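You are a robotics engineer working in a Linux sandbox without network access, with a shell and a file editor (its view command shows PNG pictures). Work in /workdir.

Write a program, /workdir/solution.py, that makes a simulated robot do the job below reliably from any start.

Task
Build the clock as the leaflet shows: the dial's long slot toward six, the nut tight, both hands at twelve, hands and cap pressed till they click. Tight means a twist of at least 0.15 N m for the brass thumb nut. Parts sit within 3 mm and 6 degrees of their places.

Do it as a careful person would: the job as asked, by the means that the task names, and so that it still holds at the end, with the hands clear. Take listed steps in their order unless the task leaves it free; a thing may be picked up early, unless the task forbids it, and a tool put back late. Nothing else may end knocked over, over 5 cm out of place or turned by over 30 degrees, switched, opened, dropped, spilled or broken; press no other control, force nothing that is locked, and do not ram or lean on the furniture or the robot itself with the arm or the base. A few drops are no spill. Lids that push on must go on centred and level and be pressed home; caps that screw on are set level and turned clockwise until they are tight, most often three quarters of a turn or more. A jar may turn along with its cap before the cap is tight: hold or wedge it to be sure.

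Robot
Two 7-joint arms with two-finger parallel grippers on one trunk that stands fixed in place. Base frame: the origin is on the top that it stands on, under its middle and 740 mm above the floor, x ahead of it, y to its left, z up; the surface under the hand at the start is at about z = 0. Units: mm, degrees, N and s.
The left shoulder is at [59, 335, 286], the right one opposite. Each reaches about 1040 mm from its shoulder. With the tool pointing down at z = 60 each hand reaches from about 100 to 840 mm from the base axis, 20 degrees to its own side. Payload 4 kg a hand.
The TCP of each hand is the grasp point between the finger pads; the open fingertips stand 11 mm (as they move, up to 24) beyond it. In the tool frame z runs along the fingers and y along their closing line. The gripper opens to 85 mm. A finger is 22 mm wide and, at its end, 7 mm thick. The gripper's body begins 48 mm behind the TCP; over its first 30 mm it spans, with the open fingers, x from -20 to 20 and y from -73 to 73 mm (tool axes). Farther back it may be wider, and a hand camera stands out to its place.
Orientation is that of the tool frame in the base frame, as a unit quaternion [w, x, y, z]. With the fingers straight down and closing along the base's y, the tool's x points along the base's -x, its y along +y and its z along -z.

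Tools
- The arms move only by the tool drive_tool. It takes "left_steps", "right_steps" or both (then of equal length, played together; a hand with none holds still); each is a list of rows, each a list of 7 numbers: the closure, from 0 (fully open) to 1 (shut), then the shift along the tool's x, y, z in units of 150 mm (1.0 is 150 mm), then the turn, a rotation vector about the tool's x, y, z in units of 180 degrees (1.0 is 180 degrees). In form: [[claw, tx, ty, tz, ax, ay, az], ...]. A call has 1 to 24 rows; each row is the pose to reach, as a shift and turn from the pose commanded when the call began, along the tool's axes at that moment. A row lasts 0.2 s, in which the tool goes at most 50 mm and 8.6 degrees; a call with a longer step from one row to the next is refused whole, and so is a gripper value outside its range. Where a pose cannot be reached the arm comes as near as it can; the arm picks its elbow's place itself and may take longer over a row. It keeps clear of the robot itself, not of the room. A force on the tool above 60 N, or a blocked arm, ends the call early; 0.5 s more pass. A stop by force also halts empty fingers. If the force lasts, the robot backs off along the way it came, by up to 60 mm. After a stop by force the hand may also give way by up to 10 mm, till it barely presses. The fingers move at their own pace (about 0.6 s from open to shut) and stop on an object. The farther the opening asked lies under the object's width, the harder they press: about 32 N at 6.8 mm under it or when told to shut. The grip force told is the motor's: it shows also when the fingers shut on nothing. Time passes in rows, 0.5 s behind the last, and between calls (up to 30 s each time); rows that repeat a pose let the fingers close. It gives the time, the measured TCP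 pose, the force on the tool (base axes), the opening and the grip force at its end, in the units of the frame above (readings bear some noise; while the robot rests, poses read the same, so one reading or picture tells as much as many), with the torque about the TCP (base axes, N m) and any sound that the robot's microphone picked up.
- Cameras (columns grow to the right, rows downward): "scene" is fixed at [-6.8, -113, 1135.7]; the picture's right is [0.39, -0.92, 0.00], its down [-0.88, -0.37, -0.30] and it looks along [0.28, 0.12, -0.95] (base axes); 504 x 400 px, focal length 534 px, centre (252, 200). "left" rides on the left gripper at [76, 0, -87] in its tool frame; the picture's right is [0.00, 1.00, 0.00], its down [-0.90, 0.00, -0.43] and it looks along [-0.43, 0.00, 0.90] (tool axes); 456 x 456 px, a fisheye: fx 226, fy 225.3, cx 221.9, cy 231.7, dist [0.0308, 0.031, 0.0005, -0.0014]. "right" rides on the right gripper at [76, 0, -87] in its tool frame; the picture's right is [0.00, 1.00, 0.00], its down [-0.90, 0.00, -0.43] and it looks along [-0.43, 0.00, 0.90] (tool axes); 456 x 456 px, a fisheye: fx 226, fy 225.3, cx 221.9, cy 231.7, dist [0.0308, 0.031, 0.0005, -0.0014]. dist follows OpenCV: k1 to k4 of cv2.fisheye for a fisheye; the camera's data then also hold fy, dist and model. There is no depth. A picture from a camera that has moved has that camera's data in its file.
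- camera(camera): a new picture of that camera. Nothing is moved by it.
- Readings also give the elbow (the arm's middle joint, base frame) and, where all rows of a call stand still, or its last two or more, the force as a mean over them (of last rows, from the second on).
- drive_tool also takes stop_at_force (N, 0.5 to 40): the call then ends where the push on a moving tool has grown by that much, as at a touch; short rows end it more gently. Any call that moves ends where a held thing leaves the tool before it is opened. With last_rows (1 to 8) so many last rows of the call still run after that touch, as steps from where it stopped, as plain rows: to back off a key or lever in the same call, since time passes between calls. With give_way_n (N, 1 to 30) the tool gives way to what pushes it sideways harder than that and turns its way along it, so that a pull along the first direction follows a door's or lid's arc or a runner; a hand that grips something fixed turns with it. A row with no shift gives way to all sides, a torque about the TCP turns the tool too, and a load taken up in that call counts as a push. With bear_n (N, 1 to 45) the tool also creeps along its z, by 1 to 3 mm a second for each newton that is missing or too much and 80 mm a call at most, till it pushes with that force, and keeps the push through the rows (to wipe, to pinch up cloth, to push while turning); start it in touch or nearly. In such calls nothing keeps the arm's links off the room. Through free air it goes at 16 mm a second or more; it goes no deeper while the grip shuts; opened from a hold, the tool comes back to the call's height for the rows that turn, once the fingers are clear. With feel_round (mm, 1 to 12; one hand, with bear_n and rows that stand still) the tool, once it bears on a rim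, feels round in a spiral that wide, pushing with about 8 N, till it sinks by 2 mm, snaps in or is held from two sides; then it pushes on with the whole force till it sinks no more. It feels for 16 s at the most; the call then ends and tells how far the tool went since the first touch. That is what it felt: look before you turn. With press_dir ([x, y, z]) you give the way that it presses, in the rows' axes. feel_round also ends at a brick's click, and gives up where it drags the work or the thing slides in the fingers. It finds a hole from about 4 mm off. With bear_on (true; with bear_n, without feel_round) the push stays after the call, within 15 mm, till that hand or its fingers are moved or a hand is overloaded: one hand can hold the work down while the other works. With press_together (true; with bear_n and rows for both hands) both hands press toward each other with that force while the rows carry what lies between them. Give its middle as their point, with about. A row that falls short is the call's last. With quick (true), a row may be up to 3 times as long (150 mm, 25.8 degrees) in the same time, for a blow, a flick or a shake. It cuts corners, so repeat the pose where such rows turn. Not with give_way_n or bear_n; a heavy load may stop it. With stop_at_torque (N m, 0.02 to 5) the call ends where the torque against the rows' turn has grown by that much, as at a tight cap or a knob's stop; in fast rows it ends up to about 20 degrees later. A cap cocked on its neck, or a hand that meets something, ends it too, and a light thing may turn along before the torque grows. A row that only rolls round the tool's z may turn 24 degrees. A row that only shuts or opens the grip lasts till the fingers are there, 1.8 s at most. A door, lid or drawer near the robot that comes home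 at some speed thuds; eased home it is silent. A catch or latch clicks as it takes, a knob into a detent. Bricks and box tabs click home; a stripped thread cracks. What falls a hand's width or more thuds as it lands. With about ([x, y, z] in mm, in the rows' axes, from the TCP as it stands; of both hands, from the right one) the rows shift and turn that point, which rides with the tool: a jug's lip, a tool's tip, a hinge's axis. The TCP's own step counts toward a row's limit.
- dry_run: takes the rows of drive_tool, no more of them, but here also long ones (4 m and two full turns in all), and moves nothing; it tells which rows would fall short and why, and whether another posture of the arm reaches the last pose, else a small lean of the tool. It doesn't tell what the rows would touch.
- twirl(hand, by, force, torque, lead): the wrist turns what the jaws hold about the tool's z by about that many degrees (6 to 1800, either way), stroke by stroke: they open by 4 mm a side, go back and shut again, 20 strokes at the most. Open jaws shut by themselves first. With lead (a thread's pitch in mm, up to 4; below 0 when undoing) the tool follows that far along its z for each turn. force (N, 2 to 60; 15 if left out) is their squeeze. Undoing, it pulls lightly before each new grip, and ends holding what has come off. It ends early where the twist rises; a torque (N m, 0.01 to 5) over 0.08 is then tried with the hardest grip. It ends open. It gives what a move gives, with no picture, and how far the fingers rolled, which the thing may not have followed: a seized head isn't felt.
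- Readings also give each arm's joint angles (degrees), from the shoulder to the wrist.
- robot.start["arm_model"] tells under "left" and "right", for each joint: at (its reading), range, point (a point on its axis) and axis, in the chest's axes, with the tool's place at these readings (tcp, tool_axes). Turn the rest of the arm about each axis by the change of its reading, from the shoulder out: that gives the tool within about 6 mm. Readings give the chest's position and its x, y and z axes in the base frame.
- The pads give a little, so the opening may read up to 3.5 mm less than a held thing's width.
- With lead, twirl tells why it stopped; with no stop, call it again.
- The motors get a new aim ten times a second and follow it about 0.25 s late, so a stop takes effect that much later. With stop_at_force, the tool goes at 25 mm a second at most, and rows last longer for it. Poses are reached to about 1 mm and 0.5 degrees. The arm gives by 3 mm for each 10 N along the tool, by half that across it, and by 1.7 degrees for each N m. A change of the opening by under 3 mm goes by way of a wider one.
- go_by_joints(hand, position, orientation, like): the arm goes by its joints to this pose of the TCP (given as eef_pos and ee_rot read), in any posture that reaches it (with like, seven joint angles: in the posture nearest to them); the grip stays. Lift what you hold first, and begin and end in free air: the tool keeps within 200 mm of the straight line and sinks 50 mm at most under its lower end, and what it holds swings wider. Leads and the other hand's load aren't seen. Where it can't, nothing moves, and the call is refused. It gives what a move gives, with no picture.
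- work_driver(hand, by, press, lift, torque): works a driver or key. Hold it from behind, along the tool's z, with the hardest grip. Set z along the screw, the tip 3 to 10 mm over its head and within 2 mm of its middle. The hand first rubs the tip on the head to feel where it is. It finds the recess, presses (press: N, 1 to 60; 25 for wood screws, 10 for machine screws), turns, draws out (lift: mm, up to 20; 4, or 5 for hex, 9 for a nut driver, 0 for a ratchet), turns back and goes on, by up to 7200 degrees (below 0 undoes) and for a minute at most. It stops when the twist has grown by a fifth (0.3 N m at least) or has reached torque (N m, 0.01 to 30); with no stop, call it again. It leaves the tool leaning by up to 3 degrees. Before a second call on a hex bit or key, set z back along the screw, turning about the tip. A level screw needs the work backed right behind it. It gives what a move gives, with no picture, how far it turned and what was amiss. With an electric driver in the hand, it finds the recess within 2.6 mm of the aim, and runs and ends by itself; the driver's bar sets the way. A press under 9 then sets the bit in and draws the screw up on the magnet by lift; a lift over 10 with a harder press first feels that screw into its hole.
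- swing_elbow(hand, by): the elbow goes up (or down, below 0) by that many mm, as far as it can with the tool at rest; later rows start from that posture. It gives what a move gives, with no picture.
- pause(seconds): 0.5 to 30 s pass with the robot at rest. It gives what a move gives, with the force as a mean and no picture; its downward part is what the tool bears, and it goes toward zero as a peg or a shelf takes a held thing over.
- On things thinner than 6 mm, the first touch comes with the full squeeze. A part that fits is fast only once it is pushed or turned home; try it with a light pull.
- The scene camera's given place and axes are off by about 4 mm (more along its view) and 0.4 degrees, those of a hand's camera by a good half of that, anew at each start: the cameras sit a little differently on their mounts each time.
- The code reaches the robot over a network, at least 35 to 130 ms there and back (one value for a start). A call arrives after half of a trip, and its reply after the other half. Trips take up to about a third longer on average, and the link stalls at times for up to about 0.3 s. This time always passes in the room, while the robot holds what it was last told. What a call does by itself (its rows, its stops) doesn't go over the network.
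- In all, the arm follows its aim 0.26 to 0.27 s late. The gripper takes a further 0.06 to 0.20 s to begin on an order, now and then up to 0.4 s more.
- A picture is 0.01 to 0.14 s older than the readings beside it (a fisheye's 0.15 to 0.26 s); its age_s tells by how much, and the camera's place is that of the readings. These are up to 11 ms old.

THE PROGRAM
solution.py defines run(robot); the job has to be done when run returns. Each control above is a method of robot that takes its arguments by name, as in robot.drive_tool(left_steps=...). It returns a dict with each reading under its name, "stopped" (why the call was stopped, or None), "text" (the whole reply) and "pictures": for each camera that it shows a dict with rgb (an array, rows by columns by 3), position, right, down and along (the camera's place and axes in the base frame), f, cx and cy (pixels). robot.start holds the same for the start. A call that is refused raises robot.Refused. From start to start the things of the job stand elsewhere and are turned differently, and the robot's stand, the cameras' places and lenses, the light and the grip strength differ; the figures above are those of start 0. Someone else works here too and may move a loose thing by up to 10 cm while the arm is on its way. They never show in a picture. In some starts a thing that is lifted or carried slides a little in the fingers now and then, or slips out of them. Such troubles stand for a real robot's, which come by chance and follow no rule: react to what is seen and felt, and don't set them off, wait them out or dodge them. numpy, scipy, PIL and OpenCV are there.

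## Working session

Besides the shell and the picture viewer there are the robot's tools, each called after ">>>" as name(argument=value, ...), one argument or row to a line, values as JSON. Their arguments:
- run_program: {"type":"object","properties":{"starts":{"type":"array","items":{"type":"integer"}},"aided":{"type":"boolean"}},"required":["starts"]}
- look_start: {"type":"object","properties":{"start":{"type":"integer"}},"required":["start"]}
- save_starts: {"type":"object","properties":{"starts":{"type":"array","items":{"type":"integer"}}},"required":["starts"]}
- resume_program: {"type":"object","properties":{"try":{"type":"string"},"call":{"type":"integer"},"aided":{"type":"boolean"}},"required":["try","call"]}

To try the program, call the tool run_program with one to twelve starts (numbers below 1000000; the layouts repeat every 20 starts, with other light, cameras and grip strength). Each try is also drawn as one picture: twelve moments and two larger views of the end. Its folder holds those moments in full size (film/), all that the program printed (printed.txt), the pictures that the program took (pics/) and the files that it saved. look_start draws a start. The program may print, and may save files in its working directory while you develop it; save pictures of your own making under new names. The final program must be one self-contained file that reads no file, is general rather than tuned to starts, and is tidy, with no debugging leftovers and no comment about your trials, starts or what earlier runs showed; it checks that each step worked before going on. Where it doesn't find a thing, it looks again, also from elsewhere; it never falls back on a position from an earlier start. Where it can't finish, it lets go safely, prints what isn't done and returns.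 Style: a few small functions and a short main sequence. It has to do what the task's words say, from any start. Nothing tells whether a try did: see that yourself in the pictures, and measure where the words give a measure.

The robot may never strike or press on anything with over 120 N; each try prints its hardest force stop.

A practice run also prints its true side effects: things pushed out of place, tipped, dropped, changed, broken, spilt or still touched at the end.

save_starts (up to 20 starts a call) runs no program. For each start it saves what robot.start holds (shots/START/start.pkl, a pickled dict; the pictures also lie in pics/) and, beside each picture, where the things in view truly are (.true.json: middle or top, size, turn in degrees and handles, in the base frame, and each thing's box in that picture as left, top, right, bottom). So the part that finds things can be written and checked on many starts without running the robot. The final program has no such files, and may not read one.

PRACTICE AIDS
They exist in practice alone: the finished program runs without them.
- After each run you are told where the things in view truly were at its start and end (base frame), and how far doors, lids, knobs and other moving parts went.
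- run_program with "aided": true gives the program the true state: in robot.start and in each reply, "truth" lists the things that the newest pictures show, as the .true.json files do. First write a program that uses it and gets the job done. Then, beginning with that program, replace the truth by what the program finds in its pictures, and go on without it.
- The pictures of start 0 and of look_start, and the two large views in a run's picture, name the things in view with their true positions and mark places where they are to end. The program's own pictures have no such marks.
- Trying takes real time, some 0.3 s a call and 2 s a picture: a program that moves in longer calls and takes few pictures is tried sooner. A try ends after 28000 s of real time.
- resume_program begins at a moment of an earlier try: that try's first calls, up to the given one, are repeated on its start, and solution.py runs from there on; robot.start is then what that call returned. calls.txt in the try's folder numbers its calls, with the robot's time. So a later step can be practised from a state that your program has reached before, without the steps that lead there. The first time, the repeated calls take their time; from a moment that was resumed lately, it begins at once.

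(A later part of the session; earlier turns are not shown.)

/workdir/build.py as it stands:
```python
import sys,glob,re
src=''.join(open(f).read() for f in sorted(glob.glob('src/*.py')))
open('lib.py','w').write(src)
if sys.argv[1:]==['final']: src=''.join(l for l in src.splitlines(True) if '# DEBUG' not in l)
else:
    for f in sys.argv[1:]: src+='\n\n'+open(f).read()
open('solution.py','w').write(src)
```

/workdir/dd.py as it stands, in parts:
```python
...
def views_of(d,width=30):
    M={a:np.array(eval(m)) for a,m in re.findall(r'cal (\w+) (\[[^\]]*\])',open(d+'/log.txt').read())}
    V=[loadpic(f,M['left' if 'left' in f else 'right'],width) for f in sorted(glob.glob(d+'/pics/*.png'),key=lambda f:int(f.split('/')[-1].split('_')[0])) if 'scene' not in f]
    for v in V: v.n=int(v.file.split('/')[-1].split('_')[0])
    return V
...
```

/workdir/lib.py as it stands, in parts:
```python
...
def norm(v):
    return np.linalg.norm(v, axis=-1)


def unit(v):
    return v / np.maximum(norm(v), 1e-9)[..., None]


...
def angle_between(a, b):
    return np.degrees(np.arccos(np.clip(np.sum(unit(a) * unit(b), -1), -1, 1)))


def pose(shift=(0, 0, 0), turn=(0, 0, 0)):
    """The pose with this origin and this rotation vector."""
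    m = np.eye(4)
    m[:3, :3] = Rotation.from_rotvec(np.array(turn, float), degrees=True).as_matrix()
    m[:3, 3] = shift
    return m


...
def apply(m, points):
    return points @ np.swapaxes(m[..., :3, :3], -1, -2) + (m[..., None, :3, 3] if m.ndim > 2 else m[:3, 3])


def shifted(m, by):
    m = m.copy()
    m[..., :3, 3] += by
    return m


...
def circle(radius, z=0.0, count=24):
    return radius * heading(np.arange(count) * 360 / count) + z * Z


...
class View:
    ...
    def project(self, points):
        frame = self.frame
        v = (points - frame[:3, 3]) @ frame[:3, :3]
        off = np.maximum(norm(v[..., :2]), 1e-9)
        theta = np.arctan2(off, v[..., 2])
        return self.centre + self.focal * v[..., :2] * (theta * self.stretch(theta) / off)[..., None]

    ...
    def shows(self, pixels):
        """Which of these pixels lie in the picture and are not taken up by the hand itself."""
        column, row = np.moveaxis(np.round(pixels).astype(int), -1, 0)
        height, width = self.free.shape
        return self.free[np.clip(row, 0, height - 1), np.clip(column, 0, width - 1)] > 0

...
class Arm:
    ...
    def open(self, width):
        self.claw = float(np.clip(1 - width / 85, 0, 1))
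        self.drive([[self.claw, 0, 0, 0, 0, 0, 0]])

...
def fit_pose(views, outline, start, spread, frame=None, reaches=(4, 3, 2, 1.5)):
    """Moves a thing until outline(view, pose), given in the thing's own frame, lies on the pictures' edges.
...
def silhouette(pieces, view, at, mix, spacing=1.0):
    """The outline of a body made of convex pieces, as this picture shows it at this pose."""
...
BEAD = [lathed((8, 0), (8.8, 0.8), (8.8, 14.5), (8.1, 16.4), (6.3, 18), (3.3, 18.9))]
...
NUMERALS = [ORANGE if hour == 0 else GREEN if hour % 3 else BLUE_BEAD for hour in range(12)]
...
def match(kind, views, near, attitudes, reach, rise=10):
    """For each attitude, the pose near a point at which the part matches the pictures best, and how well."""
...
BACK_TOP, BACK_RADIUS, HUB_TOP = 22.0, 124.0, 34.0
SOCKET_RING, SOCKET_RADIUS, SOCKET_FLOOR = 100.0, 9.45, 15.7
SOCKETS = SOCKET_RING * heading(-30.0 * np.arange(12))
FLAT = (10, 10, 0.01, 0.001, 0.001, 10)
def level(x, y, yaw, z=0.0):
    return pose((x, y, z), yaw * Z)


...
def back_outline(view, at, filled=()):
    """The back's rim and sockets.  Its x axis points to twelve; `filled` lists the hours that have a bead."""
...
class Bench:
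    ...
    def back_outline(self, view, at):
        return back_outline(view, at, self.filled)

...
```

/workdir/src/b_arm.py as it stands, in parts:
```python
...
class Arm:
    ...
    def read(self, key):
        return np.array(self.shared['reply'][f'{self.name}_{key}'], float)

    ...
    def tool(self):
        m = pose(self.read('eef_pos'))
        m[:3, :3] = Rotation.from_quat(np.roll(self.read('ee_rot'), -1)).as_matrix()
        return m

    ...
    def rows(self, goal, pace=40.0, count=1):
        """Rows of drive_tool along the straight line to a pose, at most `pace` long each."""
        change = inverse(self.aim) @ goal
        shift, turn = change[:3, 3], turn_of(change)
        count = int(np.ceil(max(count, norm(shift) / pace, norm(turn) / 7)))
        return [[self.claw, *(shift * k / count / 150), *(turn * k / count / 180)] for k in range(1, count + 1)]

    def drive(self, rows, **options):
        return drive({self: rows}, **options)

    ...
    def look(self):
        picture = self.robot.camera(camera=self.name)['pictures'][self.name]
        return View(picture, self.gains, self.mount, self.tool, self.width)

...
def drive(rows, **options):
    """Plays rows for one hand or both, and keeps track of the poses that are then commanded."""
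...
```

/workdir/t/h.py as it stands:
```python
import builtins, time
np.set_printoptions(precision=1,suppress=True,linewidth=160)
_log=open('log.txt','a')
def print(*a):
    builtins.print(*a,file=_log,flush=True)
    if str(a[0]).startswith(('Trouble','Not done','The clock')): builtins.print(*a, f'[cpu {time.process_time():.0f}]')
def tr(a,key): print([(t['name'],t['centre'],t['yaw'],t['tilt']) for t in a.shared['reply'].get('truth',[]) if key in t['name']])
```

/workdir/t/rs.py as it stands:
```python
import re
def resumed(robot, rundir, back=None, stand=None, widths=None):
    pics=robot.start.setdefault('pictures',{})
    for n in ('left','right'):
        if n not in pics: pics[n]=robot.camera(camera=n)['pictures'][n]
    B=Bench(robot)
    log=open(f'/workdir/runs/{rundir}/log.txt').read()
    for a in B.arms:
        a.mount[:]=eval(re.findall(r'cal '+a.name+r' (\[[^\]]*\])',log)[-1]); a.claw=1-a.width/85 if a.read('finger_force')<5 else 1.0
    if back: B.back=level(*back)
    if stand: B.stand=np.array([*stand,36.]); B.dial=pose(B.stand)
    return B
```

```bash
cd /workdir && cat > t/e49.py <<'EOF'
def run(robot):
    B=resumed(robot,'048_start115'); L,R=B.arms
    for a in B.arms: a.claw=1-66/85
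    def T():
        r=robot.camera(camera='right'); return [(t['centre'],t['tilt']) for t in r['truth'] if 'dial' in t['name']]
    step=unit(np.array([-61,315,0.]))*4.0
    l0,r0=L.tool,R.tool
    print(T(),L.read('contact_force'),R.read('contact_force'),L.read('joint angles'),L.tool[:3,3],R.tool[:3,3]); L.look()
    for k in range(1,17):
        r=drive({a:a.rows(shifted(a.aim,step),5) for a in B.arms})
        print(k,T(),L.read('contact_force'),R.read('contact_force'),(L.tool-l0)[:3,3]-k*step,(R.tool-r0)[:3,3]-k*step,L.read('joint angles')[:4],round(r['time'],1))
    L.look()
EOF
python3 build.py t/h.py t/rs.py t/e49.py
```

```text
(no output)
```

>>> resume_program(
  try="048_start115",
  call=76,
  aided=true,
)

```text
start 115: the program ran to its end; ended at 143 s after 37 calls; force stops 0; side effects: none; picture: runs/049_start115/film.png
truly, at the start (base frame, mm): oak clock back middle [364.0, -230.0, 33.0], turned -90.0 degrees; orange glass bead middle [513.0, -41.0, 9.0], turned 64.0 degrees; green glass bead middle [445.0, 227.0, 10.0], turned -81.0 degrees; green glass bead middle [254.0, -74.0, 10.0], turned -102.0 degrees; blue glass bead middle [190.0, 54.0, 10.0], turned -18.0 degrees; green glass bead middle [303.0, 236.0, 10.0], turned 166.0 degrees; green glass bead middle [412.0, -72.0, 10.0], turned 140.0 degrees; blue glass bead middle [463.0, -73.0, 10.0], turned 72.0 degrees; green glass bead middle [52.0, 93.0, 10.0], turned 59.0 degrees; green glass bead middle [490.0, 20.0, 10.0], turned -148.0 degrees; blue glass bead middle [212.0, 197.0, 10.0], turned -13.0 degrees; green glass bead middle [352.0, 165.0, 10.0], turned -31.0 degrees; green glass bead middle [139.0, -259.0, 10.0], turned 82.0 degrees; sand dollar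 dial middle [413.0, -545.0, 38.0], turned -90.0 degrees; brass thumb nut middle [400.0, -389.0, 12.0], turned -172.0 degrees; short hour hand middle [293.0, -656.0, 10.0], turned -178.0 degrees
truly, at the end (base frame, mm): oak clock back middle [364.0, -230.0, 33.0], turned -90.0 degrees; orange glass bead middle [513.0, -41.0, 9.0], turned 64.0 degrees; green glass bead middle [445.0, 227.0, 10.0], turned -81.0 degrees; green glass bead middle [254.0, -74.0, 10.0], turned -102.0 degrees; blue glass bead middle [190.0, 54.0, 10.0], turned -18.0 degrees; green glass bead middle [303.0, 236.0, 10.0], turned 166.0 degrees; green glass bead middle [490.0, 20.0, 10.0], turned -148.0 degrees; blue glass bead middle [212.0, 197.0, 10.0], turned -13.0 degrees; green glass bead middle [139.0, -259.0, 10.0], turned 82.0 degrees; sand dollar dial middle [424.0, -491.0, 32.0], turned -96.0 degrees; brass thumb nut middle [400.0, -389.0, 12.0], turned -171.0 degrees; short hour hand middle [293.0, -656.0, 10.0], turned -178.0 degrees; long minute hand middle [184.0, -436.0, 3.0], turned 45.0 degrees; brass centre cap middle [125.0, -458.0, 6.0], turned -1.0 degrees; dial board middle [358.0, -515.0, 22.0], turned -90.0 degrees; orange t-shirt middle [617.0, -609.0, 41.0], its own corners (two of the hem, then the upper outer ends) [[599.0, -640.0, 5.0], [605.0, -581.0, 6.0], [588.0, -513.0, 5.0], [652.0, -672.0, 5.0]], the middle of its top edge [610.0, -575.0, 63.0], 16% lying open
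```

```bash
cd /workdir && sed -E 's/array|np.float64//g; s/ +/ /g' runs/049_start115/log.txt | cut -c1-200; ls runs/049_start115/pics | head -8
```

```text
[([412.0, -545.0, 90.0], 2), ([358.0, -515.0, 22.0], 0)] [-3. 5.7 -0.7] [ 2.7 -5.8 -0.4] [ 53.1 71.5 -41.9 44. 47.3 38.6 -10.5] [ 389.4 -464.3 96.9] [ 431.5 -622.3 97.1]
1 [([411.0, -541.0, 91.0], 2), ([358.0, -515.0, 22.0], 0)] [-1.9 5.7 0.2] [ 2.3 -5.4 -0.9] [-0.3 -0.2 0.1] [0.1 0.4 0.4] [ 52.7 70.8 -41.5 45.7] 129.2
2 [([411.0, -537.0, 91.0], 2), ([358.0, -515.0, 22.0], 0)] [-1.4 4.2 -1.1] [ 2.7 -6.7 -0.2] [-0.3 -0.1 -0.4] [0. 0.3 1. ] [ 52.3 70.2 -41.1 47.2] 130.2
3 [([410.0, -534.0, 91.0], 2), ([358.0, -515.0, 22.0], 0)] [-2.3 6.5 -1.1] [ 2.8 -5.6 -1.1] [-0.1 -0.5 0. ] [ 0.3 -0.1 1.7] [ 51.9 69.7 -40.9 48.5] 131.0
4 [([409.0, -530.0, 91.0], 2), ([358.0, -515.0, 22.0], 0)] [-2.6 5.2 -0.9] [ 2.8 -4.7 -1.3] [-0.4 -0.1 0.1] [0.2 0.3 1.1] [ 51.5 68.9 -40.5 50.2] 131.9
5 [([408.0, -526.0, 90.0], 2), ([358.0, -515.0, 22.0], 0)] [-2.7 6.2 -0.7] [ 1.4 -5.8 -1. ] [-0.4 -0. -0.8] [0. 0.4 0.5] [ 51.2 68.4 -40.1 51.5] 132.8
6 [([407.0, -522.0, 91.0], 2), ([358.0, -515.0, 22.0], 0)] [-2.3 4.7 -1.1] [ 1.8 -4.9 -0.6] [-0.5 -0.6 -0.6] [-0.3 -0.3 1.2] [ 50.5 68.3 -41.3 52.8] 133.7
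7 [([407.0, -518.0, 91.0], 2), ([358.0, -515.0, 22.0], 0)] [-2.5 4.9 -1.4] [ 2. -4.6 -1.2] [-0.4 -0.7 0.2] [-0.2 -0.3 0.8] [ 50.1 67.7 -41. 54.1] 134.6
8 [([406.0, -514.0, 91.0], 2), ([358.0, -515.0, 22.0], 0)] [-1.1 4.6 -1.1] [ 1.8 -3.6 -0.6] [-0.5 0.1 0.5] [-0. 0.3 1.1] [ 49.7 67. -40.6 55.7] 135.5
9 [([405.0, -510.0, 90.0], 2), ([358.0, -515.0, 22.0], 0)] [-2.1 5.2 -0.3] [ 2. -4. -0.6] [-0.4 -0.5 -0.3] [-0.3 0.1 0.7] [ 49.4 66.6 -40.4 56.8] 136.4
10 [([404.0, -506.0, 91.0], 2), ([358.0, -515.0, 22.0], 0)] [-2.9 5.6 -1.3] [ 2.6 -5.9 -0.5] [-0.7 -0.6 0.2] [-0.6 -0.5 1.1] [ 49.2 66. -40. 58. ] 137.3
11 [([407.0, -498.0, 58.0], 32), ([358.0, -515.0, 22.0], 0)] [ 0.2 4. -1.7] [ 1.8 -5.1 0. ] [ 0.9 0.4 -0.4] [-0.8 0.3 1. ] [ 48.8 65.4 -39.6 59.4] 138.2
12 [([424.0, -491.0, 33.0], 14), ([358.0, -515.0, 22.0], 0)] [-0.4 -0.7 -0.1] [ 0.6 -0.8 0.4] [ 1.1 -2.2 2. ] [-2.1 3.7 0.6] [ 48.5 65. -39.4 60.3] 139.1
13 [([424.0, -491.0, 32.0], 15), ([358.0, -515.0, 22.0], 0)] [-0.2 0. 0.5] [-0.6 -0.8 0.2] [ 1.2 -2.6 2.7] [-1.4 3.5 0.6] [ 48.3 64.4 -39.1 61.5] 140.0
14 [([424.0, -491.0, 32.0], 15), ([358.0, -515.0, 22.0], 0)] [ 0.8 -0.3 0. ] [0.1 0.5 0.5] [ 1.4 -1.9 1.5] [-1.6 3.9 0.6] [ 48. 63.9 -38.7 62.7] 140.9
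15 [([424.0, -491.0, 32.0], 15), ([358.0, -515.0, 22.0], 0)] [ 0. -0.5 0.6] [0.3 0.2 0.5] [ 1.4 -1.9 1.3] [-2. 4. 1.5] [ 47.8 63.4 -38.3 63.9] 141.8
16 [([424.0, -491.0, 32.0], 15), ([358.0, -515.0, 22.0], 0)] [-0.6 -1.2 -0.9] [0.2 0.1 0.7] [ 1.4 -2.6 1.9] [-1.8 3.9 1.3] [ 47.5 62.9 -38.1 64.8] 142.7
096_left.json
096_left.png
097_right.json
097_right.png
098_right.json
098_right.png
099_left.json
099_left.png
```

```bash
cd /workdir && grep -A70 'done the nut tight' runs/048_start82/log.txt | grep socket | head -2; cat > t/b1.py <<'EOF'
import sys; sys.path.insert(0,'.')
from dd import *
import lib; lib.print=lambda *a:None
V=views_of('data/048_start82',27); back=level(294,-95,-175)
calls={int(l.split()[0]):float(l.split()[1]) for l in open('data/048_start82/calls.txt') if l[0].isdigit()}
order=(0,3,6,9,1,2,4,5,7,8,10,11)
done=[float(l.split()[-1]) for l in open('data/048_start82/log.txt') if l.startswith('== done') and 'bead' in l]
for v in V:
    t=calls.get(v.n,0); filled=[h for h,d in zip(order,done) if d<=t+0.3]
    if not filled or norm((v.origin-back[:3,3])[:2])>200: continue
    b,sh=fit_pose([v],lambda *a:back_outline(*a,filled),back,FLAT,reaches=(6,4,2,1.5))
    if sh<0.5: continue
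    out=[]
    for h in filled[:4]:
        k=NUMERALS[h]; seat=b@pose(SOCKETS[h]+SOCKET_FLOOR*Z); c=apply(seat,k.centre)
        if norm(c-v.origin)>200 or not v.shows(v.project(c+circle(14,0,8))).all(): continue
        p,s=match(k,[v],c,seat[None],8,0)
        above=np.maximum(BEAD[0],(-99,-99,BACK_TOP-SOCKET_FLOOR))
        at,share=fit_pose([v],lambda view,at:silhouette([above],view,at,k.mix),seat,(3,3,.01,.01,.01,.01),reaches=(3,2,1.5,1.5))
        out.append(f'{h}: ang{angle_between(v.origin-c,Z):.0f} m{norm((p[0]-seat)[:2,3]):.1f}/{s[0]:.2f} f{norm((at-seat)[:2,3]):.1f}/{share:.2f}')
    if out: print(v.n,' | '.join(out))
EOF
python3 t/b1.py | head -40; cat src/d_see.py
```

```text
   socket 0 [-3.  0.] 0.78
   socket 0 [ 0. -1.] 0.8
419 0: ang34 m3.0/0.78 f1.3/0.50 | 3: ang37 m3.2/0.32 f1.4/0.55
422 0: ang25 m1.0/0.80 f2.0/0.78
440 0: ang36 m3.2/0.81 f1.4/0.52 | 3: ang29 m2.2/0.24 f0.9/0.58 | 6: ang37 m6.1/0.28 f0.9/0.53
446 0: ang34 m3.2/0.81 f1.2/0.52 | 3: ang26 m0.0/0.71 f0.7/0.86 | 6: ang35 m6.1/0.34 f1.1/0.61
461 3: ang36 m4.1/0.70 f0.3/0.83 | 6: ang29 m3.2/0.34 f0.7/0.59
467 3: ang35 m3.0/0.68 f1.2/0.89 | 6: ang28 m1.4/0.79 f0.5/0.75
504 0: ang37 m2.2/0.51 f1.2/0.33
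514 0: ang31 m3.0/0.80 f0.8/0.45 | 6: ang41 m1.4/0.73 f0.4/0.81 | 9: ang29 m2.2/0.26 f0.7/0.55
520 0: ang30 m2.2/0.80 f0.4/0.42 | 6: ang39 m1.4/0.71 f0.7/0.78 | 9: ang27 m1.0/0.73 f0.6/0.80
537 0: ang37 m4.1/0.75 f2.1/0.48 | 3: ang38 m4.1/0.73 f0.2/0.81
543 0: ang35 m3.2/0.74 f1.7/0.52 | 3: ang36 m3.2/0.72 f0.9/0.88
557 0: ang33 m4.1/0.79 f1.4/0.53 | 3: ang31 m0.0/0.72 f0.4/0.89
563 0: ang32 m4.1/0.80 f1.0/0.55 | 3: ang29 m1.0/0.72 f0.7/0.89
580 0: ang39 m3.2/0.78 f1.8/0.56 | 3: ang24 m0.0/0.76 f0.9/0.97 | 6: ang30 m1.4/0.80 f0.1/0.86
586 3: ang23 m0.0/0.79 f1.3/0.97 | 6: ang28 m1.0/0.81 f0.4/0.91
588 3: ang24 m1.4/0.87 f0.3/0.56
600 3: ang33 m1.0/0.71 f0.9/0.88 | 6: ang31 m2.2/0.78 f0.6/0.78
606 3: ang31 m1.4/0.71 f0.9/0.84 | 6: ang29 m2.2/0.79 f0.7/0.94
623 6: ang31 m2.2/0.79 f0.4/0.80 | 9: ang34 m1.0/0.71 f1.0/0.84
629 6: ang29 m2.2/0.80 f0.3/0.84 | 9: ang32 m1.0/0.73 f0.6/0.88
647 6: ang33 m2.2/0.76 f0.3/0.72 | 9: ang30 m1.0/0.74 f0.4/0.88
653 0: ang37 m1.4/0.77 f0.7/0.57 | 6: ang31 m2.2/0.79 f0.1/0.75 | 9: ang28 m1.0/0.73 f0.5/0.86
714 0: ang14 m2.2/0.76 f0.5/0.58
740 9: ang20 m1.0/0.79 f0.5/0.90
742 3: ang3 m1.4/0.90 f0.9/0.90
750 9: ang29 m1.4/0.72 f0.2/0.78
760 0: ang12 m2.2/0.70 f1.0/0.55 | 9: ang33 m1.0/0.73 f1.1/0.94


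# ---------------------------------------------------------------- fitting outlines to pictures

BRIGHT, RED, BLUE, LOCAL = (1 / 3, 1 / 3, 1 / 3), (1, 0, 0), (0, 0, 1), (0, 0, 0)


def plan_view(view, centre, half, step, slope=np.eye(4)):
    """Points of a square grid, their colours in the picture, and which of them it shows."""
    ticks = np.arange(-half, half + step / 2, step)
    points = centre + apply(slope, grid(ticks, ticks, [0])).reshape(len(ticks), len(ticks), 3)
    pixels = view.project(points)
    return points, sample(view.rgb, pixels).clip(0, 255), view.shows(pixels)


def find_edges(view, points, tangents, mix, reach):
    """Near these points of an outline, the pixels where a mix of colours rises most steeply outward.

    The mix LOCAL stands for the difference between the colours outside and inside.
    """
    pixels = view.project(points)
    normals = unit((view.project(points + 0.1 * tangents) - pixels)[:, ::-1] * [-1, 1])
    steps = np.arange(-reach - 1, reach + 1.1, 0.25)
    colours = sample(view.rgb, pixels[:, None] + steps[:, None] * normals[:, None])
    mix = np.where(mix.any(1)[:, None], mix, unit(colours[:, -4:].mean(1) - colours[:, :4].mean(1)))
    slope = ndimage.gaussian_filter1d(np.sum(colours * mix[:, None], -1), 2, order=1)[:, 4:-4]
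    peak = slope.argmax(1)
    inside = np.clip(peak, 1, slope.shape[1] - 2)
    a, b, c = (slope[np.arange(len(peak)), inside + k] for k in (-1, 0, 1))
    offset = steps[inside + 4] + 0.125 * (a - c) / np.minimum(a - 2 * b + c, -1e-6)
    shown = view.shows(pixels - 2 * normals) & view.shows(pixels + 2 * normals)
    return pixels + offset[:, None] * normals, normals, shown & (peak == inside) & (b > 0.6), shown


def fit_pose(views, outline, start, spread, frame=None, reaches=(4, 3, 2, 1.5)):
    """Moves a thing until outline(view, pose), given in the thing's own frame, lies on the pictures' edges.

    `spread` tells how far it may shift and turn along the axes of `frame`; six more numbers let the
    camera's mount change too.  Returns the pose and the share of the outline in view that has an edge.
    """
    frame = start if frame is None else frame
    mount, values = views[0].mount.copy(), np.zeros(len(spread))
    stiffness = np.diag(1 / np.array(spread, float) ** 2)

    def place(trial):
        if len(trial) > 6:
            views[0].mount[:] = mount + trial[6:]
        return frame @ pose(trial[:3], trial[3:6]) @ inverse(frame) @ start

    for reach in reaches:
        now, found, shown = place(values), [], 0
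        for view in views:
            points, tangents, mix = outline(view, now)
            pixels, normals, good, seen = find_edges(view, apply(now, points), tangents @ now[:3, :3].T, mix, reach)
            found.append((view, points[good], pixels[good], normals[good]))
            shown += seen.sum()

        def misses(trial):
            at = place(trial)
            return np.concatenate([np.sum((v.project(apply(at, p)) - u) * n, -1) for v, p, u, n in found])

        for _ in range(4):
            miss = misses(values)
            slope = np.array([(misses(values + step) - miss) * 1e3 for step in np.eye(len(values)) / 1e3])
            weighted = slope / (1 + (4 * miss / reach) ** 2)
            values -= np.linalg.solve(weighted @ slope.T + stiffness, weighted @ miss + stiffness @ values)
    return place(values), np.sum(np.abs(misses(values)) < 0.8) / max(shown, 20)


def rings(centres, radius, mix, count):
    """The outline of level circles."""
    spokes = circle(1, 0, count)
    points = (np.reshape(centres, (-1, 1, 3)) + radius * spokes).reshape(-1, 3)
    return points, np.resize(np.cross(Z, spokes), points.shape), np.resize(mix, points.shape)


def joined(*outlines):
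    return [np.vstack(part) for part in zip(*outlines)]


def sight(eye, target):
    """Axes right, down and along of a straight look at a target."""
    along = unit(target - eye)
    right = unit(np.cross(along, [0.6, 0.8, 0.05]))
    return np.array([right, np.cross(along, right), along])


def silhouette(pieces, view, at, mix, spacing=1.0):
    """The outline of a body made of convex pieces, as this picture shows it at this pose."""
    eye = apply(inverse(at), view.origin)
    axes = sight(eye, pieces[0].mean(0))

    def flat(points):
        v = (points - eye) @ axes.T
        return (100 * v[:, :2] / v[:, 2:]).astype(np.float32)

    loops = [piece[cv2.convexHull(flat(piece), clockwise=True, returnPoints=False)[:, 0]] for piece in pieces]
    outlines = []
    for loop in loops:
        closed = np.vstack([loop, loop[:1]])
        way = np.append(0, np.cumsum(norm(np.diff(flat(closed), axis=0))))
        stops = np.arange(0, way[-1], spacing * 100 / norm(eye))
        points = np.stack([np.interp(stops, way, column) for column in closed.T], -1)
        tangents = unit(np.diff(closed, axis=0))[np.searchsorted(way, stops, 'right') - 1]
        free = np.array([all(cv2.pointPolygonTest(flat(other), tuple(map(float, p)), True) < -0.5
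                             for other in loops if other is not loop) for p in flat(points)])
        outlines.append((points[free], tangents[free], np.tile(mix, (free.sum(), 1))))
    return joined(*outlines)
```

```bash
cd /workdir && wc -l src/* && cat ed.py && cat build.py
```

```text
  174 src/a_geo.py
  164 src/b_arm.py
  234 src/c_plan.py
  108 src/d_see.py
  202 src/e_parts.py
  145 src/f_back.py
  221 src/g_bench.py
  305 src/h_handle.py
  220 src/i_steps.py
  284 src/j_main.py
 2057 total
import glob
def rep(a,b,f=None,count=1):
    hits=[g for g in ([f] if f else sorted(glob.glob('src/*.py'))) if a in open(g).read()]
    assert len(hits)==1,(len(hits),a[:70])
    s=open(hits[0]).read(); assert count!=1 or s.count(a)==1,(s.count(a),a[:70]); open(hits[0],'w').write(s.replace(a,b))
def fun(name,new):
    """replace a top-level def/class"""
    import re
    for g in sorted(glob.glob('src/*.py')):
        s=open(g).read(); m=re.search(r'^(@dataclass[^\n]*\n)?(def|class) '+name+r'\b.*?(?=^\n\n\S|\Z)',s,re.S|re.M)
        if m: open(g,'w').write(s[:m.start()]+(new.strip('\n')+'\n' if new else '')+s[m.end()+(0 if new else 2):]); return
    raise KeyError(name)
import sys,glob,re
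src=''.join(open(f).read() for f in sorted(glob.glob('src/*.py')))
open('lib.py','w').write(src)
if sys.argv[1:]==['final']: src=''.join(l for l in src.splitlines(True) if '# DEBUG' not in l)
else:
    for f in sys.argv[1:]: src+='\n\n'+open(f).read()
open('solution.py','w').write(src)
```

```bash
cd /workdir && cat src/a_geo.py src/b_arm.py
```

```text
"""Builds the sand dollar clock: dial, nut, twelve beads, hour hand, minute hand, cap.

Lengths are in mm, angles in degrees, forces in N.  A pose is a 4 x 4 matrix in the base frame.
"""
import itertools
from contextlib import contextmanager
from dataclasses import dataclass
from functools import cache, cached_property

import cv2
import numpy as np
from scipy import ndimage
from scipy.sparse.csgraph import dijkstra
from scipy.spatial.transform import Rotation

X, Y, Z = np.eye(3)


class Trouble(Exception):
    """A step did not work."""


# ---------------------------------------------------------------- geometry

def norm(v):
    return np.linalg.norm(v, axis=-1)


def unit(v):
    return v / np.maximum(norm(v), 1e-9)[..., None]


def wrap(angle, period=360):
    return (angle + period / 2) % period - period / 2


def heading(angle):
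    """Level unit vectors at these angles from the x axis."""
    a = np.radians(angle)
    return np.stack([np.cos(a), np.sin(a), np.zeros_like(a)], -1)


def bearing(v):
    return np.degrees(np.arctan2(v[..., 1], v[..., 0]))


def angle_between(a, b):
    return np.degrees(np.arccos(np.clip(np.sum(unit(a) * unit(b), -1), -1, 1)))


def pose(shift=(0, 0, 0), turn=(0, 0, 0)):
    """The pose with this origin and this rotation vector."""
    m = np.eye(4)
    m[:3, :3] = Rotation.from_rotvec(np.array(turn, float), degrees=True).as_matrix()
    m[:3, 3] = shift
    return m


def turn_of(m):
    return Rotation.from_matrix(m[..., :3, :3]).as_rotvec(degrees=True)


def inverse(m):
    return np.linalg.inv(m)


def apply(m, points):
    return points @ np.swapaxes(m[..., :3, :3], -1, -2) + (m[..., None, :3, 3] if m.ndim > 2 else m[:3, 3])


def shifted(m, by):
    m = m.copy()
    m[..., :3, 3] += by
    return m


def pointing(yaw, lean=0.0, toward=0.0):
    """A tool that points down, its camera facing along yaw, its wrist leaning toward a bearing."""
    return pose(turn=lean * heading(toward + 90)) @ pose(turn=yaw * Z) @ pose(turn=180 * Y)


def aimed(attitude, target, at=(0, 0, 0)):
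    """The tool pose with this attitude that has the target at the point `at` of the tool frame."""
    m = attitude.copy()
    m[..., :3, 3] = target - attitude[..., :3, :3] @ np.array(at, float)
    return m


def circle(radius, z=0.0, count=24):
    return radius * heading(np.arange(count) * 360 / count) + z * Z


def grid(*axes):
    return np.stack(np.meshgrid(*axes, indexing='ij'), -1).reshape(-1, len(axes)).astype(float)


# ---------------------------------------------------------------- pictures

def colour_gains(picture):
    """Factors that undo a hand camera's colour cast, found from the gripper's dark body in its picture."""
    body = np.mean(picture['rgb'][-66:-16, 130:320], (0, 1))
    return np.array([1.08, 1.02, 0.9]) * body.mean() / body


class View:
    """A hand camera's picture.  `mount` is that camera's correction, shared by all its pictures."""

    def __init__(self, picture, gains, mount, tool, width):
        rgb = np.asarray(picture['rgb'], np.float32)
        unclipped = 1 - (rgb.min(-1, keepdims=True) / 255) ** 8
        self.rgb = np.minimum(rgb * gains ** unclipped, 255).astype(np.float32)
        self.given = pose(picture['position'])
        self.given[:3, :3] = np.array([picture['right'], picture['down'], picture['along']]).T
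        self.focal = np.array([picture['f'], picture['fy']])
        self.centre = np.array([picture['cx'], picture['cy']])
        self.dist = np.array(picture['dist'])
        self.mount, self.tool, self.width = mount, tool, width

    @property
    def frame(self):
        return self.given @ pose(self.mount[:3], self.mount[3:])

    @property
    def origin(self):
        return self.frame[:3, 3]

    def stretch(self, theta):
        return 1 + np.polyval([*self.dist[::-1], 0], theta ** 2)

    def project(self, points):
        frame = self.frame
        v = (points - frame[:3, 3]) @ frame[:3, :3]
        off = np.maximum(norm(v[..., :2]), 1e-9)
        theta = np.arctan2(off, v[..., 2])
        return self.centre + self.focal * v[..., :2] * (theta * self.stretch(theta) / off)[..., None]

    def rays(self, pixels):
        v = (pixels - self.centre) / self.focal
        theta = norm(v)
        for _ in range(10):
            theta = norm(v) / self.stretch(theta)
        return np.concatenate([unit(v) * np.sin(theta)[..., None], np.cos(theta)[..., None]], -1) @ self.frame[:3, :3].T

    def shows(self, pixels):
        """Which of these pixels lie in the picture and are not taken up by the hand itself."""
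        column, row = np.moveaxis(np.round(pixels).astype(int), -1, 0)
        height, width = self.free.shape
        return self.free[np.clip(row, 0, height - 1), np.clip(column, 0, width - 1)] > 0

    @cached_property
    def free(self):
        free = np.zeros(self.rgb.shape[:2], np.uint8)
        cv2.circle(free, tuple(int(c) for c in self.centre), 250, 1, -1)
        free[:3] = free[-3:] = free[:, :3] = free[:, -3:] = 0
        for block in hand_blocks(self.width):
            self.blank(free, apply(self.tool, block))
        return free

    def blank(self, mask, points):
        """Clears the part of a mask that a convex body takes up."""
        cv2.fillConvexPoly(mask, cv2.convexHull(self.project(points).round().astype(np.int32)), 0)

    def hit(self, pixels, z):
        """Where these pixels' rays meet the level plane at height z."""
        rays, origin = self.rays(pixels), self.origin
        return origin + rays * ((z - origin[2]) / np.minimum(rays[..., 2], -1e-3))[..., None]


def sample(image, pixels):
    """The image's values between its pixels."""
    flat = pixels.reshape(-1, 2).astype(np.float32)
    padded = np.resize(flat, (-(-len(flat) // 1024), 1024, 2))
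    values = cv2.remap(image.astype(np.float32), padded, None, cv2.INTER_CUBIC, borderMode=cv2.BORDER_REPLICATE)
    return values.reshape(-1, *image.shape[2:])[:len(flat)].reshape(pixels.shape[:-1] + image.shape[2:])


# ---------------------------------------------------------------- the arms

UPPER_ARM, FOREARM, WRIST_TO_TCP = 420.8, 314.3, 309.5
CAMERA = np.array([76.0, 0.0, -87.0])
SWIVELS = np.arange(-75, 76, 12.5)


def tip_reach(width):
    """How far the fingertips stand beyond the TCP at this opening."""
    return np.sqrt(57.15 ** 2 - (width / 2 - 6) ** 2) - 32.85


def hand_blocks(width):
    """Corners, in the tool frame, of blocks that cover what the hand's camera sees of the hand."""
    tip, gap = tip_reach(width), width / 2
    half = [grid([-12, 12], [gap - 1, gap + 11], [tip + 1, tip - 38]),
            np.vstack([grid([-15, 15], [gap - 1, gap + 23], [tip - 39]), grid([-21, 21], [0, gap + 36], [tip - 85])]),
            grid([-21, 21], [30, 78], [-45, -90]), grid([-21, 40], [0, 50], [-66, -95])]
    return half + [block * [1, -1, 1] for block in half]


def zyz(m):
    """The Euler angles of rotation matrices."""
    return np.degrees(np.stack([np.arctan2(m[..., 1, 2], m[..., 0, 2]), np.arccos(np.clip(m[..., 2, 2], -1, 1)),
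                                np.arctan2(m[..., 2, 1], -m[..., 2, 0])], -1))


class Arm:
    """One arm with its gripper and camera.  `shared` holds the robot's latest reply and all sounds so far."""

    def __init__(self, robot, name, shared):
        self.robot, self.name, self.shared = robot, name, shared
        model = robot.start['arm_model'][name]
        self.side = 1 if name == 'left' else -1
        self.limit = np.array(model['range'])
        self.shoulder = np.array(robot.start['chest position']) + [*model['point'][0][:2], 0]
        self.signs = np.array([-1, 1, 1, 1, 1, 1, 1]) * np.where(np.arange(7) % 2, 1, self.side)
        self.gains, self.mount = colour_gains(robot.start['pictures'][name]), np.zeros(6)
        self.claw = 0.0
        self.aim = self.tool
        self.held = self.other = None

    def read(self, key):
        return np.array(self.shared['reply'][f'{self.name}_{key}'], float)

    @property
    def tool(self):
        m = pose(self.read('eef_pos'))
        m[:3, :3] = Rotation.from_quat(np.roll(self.read('ee_rot'), -1)).as_matrix()
        return m

    @property
    def width(self):
        return float(self.read('gripper_width'))

    @property
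    def is_parked(self):
        return self.side * self.tool[1, 3] > 500

    def call(self, control, **arguments):
        reply = self.shared['reply'] = getattr(self.robot, control)(**arguments)
        self.shared['sounds'] += f" {reply.get('heard') or ''}"
        if reply.get('heard') or reply['stopped']: print('     ~', control, reply.get('heard'), str(reply['stopped'])[:70])  # DEBUG
        return reply

    def postures(self, tools):
        """Joint angles (poses, postures, 7) for tool poses, and each posture's room to its limits and the robot."""
        wrist = (tools[:, :3, 3] - WRIST_TO_TCP * tools[:, :3, 2] - self.shoulder)[:, None]
        span = np.clip(norm(wrist), 150, 734)[..., None]
        along = (UPPER_ARM ** 2 - FOREARM ** 2 + span ** 2) / (2 * span)
        side = unit(np.cross(Z, wrist))
        swing = heading(SWIVELS)
        outward = swing[:, :1] * np.cross(unit(wrist), side) + swing[:, 1:2] * side
        elbow = along * unit(wrist) + np.sqrt(np.maximum(UPPER_ARM ** 2 - along ** 2, 1)) * outward
        upper, fore = unit(elbow), unit(wrist - elbow)
        hinge = unit(np.cross(upper, fore))
        first = zyz(np.stack([np.cross(hinge, upper), hinge, upper], -1))
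        last = zyz(np.stack([np.cross(hinge, fore), hinge, fore], -2) @ (tools[:, None, :3, :3] * [-1, -1, 1]))
        q = np.concatenate([first, angle_between(upper, fore)[..., None], last], -1) * self.signs
        room = np.minimum(q - self.limit[:, 0], self.limit[:, 1] - q)
        room[..., 3] = np.minimum(room[..., 3] * 2, q[..., 3] - 18)
        forearm = self.shoulder + np.linspace(elbow, wrist, 4)
        off_mast = np.hypot(forearm[..., 0] - forearm[..., 0].clip(-120, 0), forearm[..., 1]).min(0)
        off_shoulder = norm((forearm[-1] - self.shoulder * [1, -1, 1])[..., :2])
        return q, np.min([room.min(-1), elbow[..., 2] / 4, (off_mast - 55) / 2, (off_shoulder - 140) / 2], 0)

    def tools_at(self, joints):
        """The tool poses at these joint angles."""
        m = np.tile(pose(self.shoulder), (len(joints), 1, 1))
        for i, length in enumerate([0, UPPER_ARM, 0, FOREARM, 0, WRIST_TO_TCP, 0]):
            turn = np.outer(joints[:, i] * self.signs[i], Y if i % 2 else Z)
            m[:, :3, :3] = m[:, :3, :3] @ Rotation.from_rotvec(turn, degrees=True).as_matrix()
            m[:, :3, 3] += length * m[:, :3, 2]
        return m @ pose(turn=180 * Z)

    def rows(self, goal, pace=40.0, count=1):
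        """Rows of drive_tool along the straight line to a pose, at most `pace` long each."""
        change = inverse(self.aim) @ goal
        shift, turn = change[:3, 3], turn_of(change)
        count = int(np.ceil(max(count, norm(shift) / pace, norm(turn) / 7)))
        return [[self.claw, *(shift * k / count / 150), *(turn * k / count / 180)] for k in range(1, count + 1)]

    def drive(self, rows, **options):
        return drive({self: rows}, **options)

    def line(self, goal, pace=40.0, **options):
        """Moves straight to a pose; tells whether something stopped the hand."""
        return move({self: goal}, pace, **options)

    def miss(self, goal):
        """How far the tool is from a pose; a degree counts as a mm."""
        change = inverse(self.tool) @ goal
        return max(norm(change[:3, 3]), norm(turn_of(change)))

    def open(self, width):
        self.claw = float(np.clip(1 - width / 85, 0, 1))
        self.drive([[self.claw, 0, 0, 0, 0, 0, 0]])

    def roll(self, by, rise=0.0):
        """Turns the tool about its own axis, after drawing it back along that axis."""
        if rise:
            self.line(self.aim @ pose(-rise * Z))
        count = int(abs(by) // 23) + 1
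        self.drive([[self.claw, 0, 0, 0, 0, 0, by * k / count / 180] for k in range(1, count + 1)])

    def look(self):
        picture = self.robot.camera(camera=self.name)['pictures'][self.name]
        return View(picture, self.gains, self.mount, self.tool, self.width)

    def swing(self, goal, joints):
        quaternion = np.roll(Rotation.from_matrix(goal[:3, :3]).as_quat(), 1)
        self.call('go_by_joints', hand=self.name, position=goal[:3, 3].tolist(),
                  orientation=quaternion.tolist(), like=joints.tolist())
        self.aim = goal if self.miss(goal) < 2.5 else self.tool


def drive(rows, **options):
    """Plays rows for one hand or both, and keeps track of the poses that are then commanded."""
    steps = {f'{arm.name}_steps': np.array(rows[arm], float).tolist() for arm in rows}
    reply = next(iter(rows)).call('drive_tool', **steps, **options)
    for arm in rows:
        path = np.vstack([np.zeros(6), np.array(rows[arm])[:, 1:]]) * np.repeat([150, 180], 3)
        if reply['stopped']:
            path = ndimage.zoom(path, (20, 1), order=1)
            change = inverse(arm.aim) @ arm.tool
            path = path[:norm(path - [*change[:3, 3], *turn_of(change)]).argmin() + 1]
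        arm.aim = arm.aim @ pose(path[-1, :3], path[-1, 3:])
        astray = arm.miss(arm.aim) > 4 + norm(arm.read('contact_force')) / 2
        if astray or 'now the measured one' in str(reply['stopped']) or 'bear_n' in options:
            arm.aim = arm.tool
    return reply


def move(goals, pace=40.0, **options):
    """Moves hands straight to their poses, in step; tells whether something stopped them."""
    for _ in range(4):
        count = max(len(arm.rows(goals[arm], pace)) for arm in goals)
        stopped = drive({arm: arm.rows(goals[arm], pace, count)[:24] for arm in goals}, **options)['stopped']
        only_parted = 'left the tool' in str(stopped) and not any(arm.held for arm in goals)
        if (stopped or count <= 24) and not only_parted:
            break
    return bool(stopped)
```

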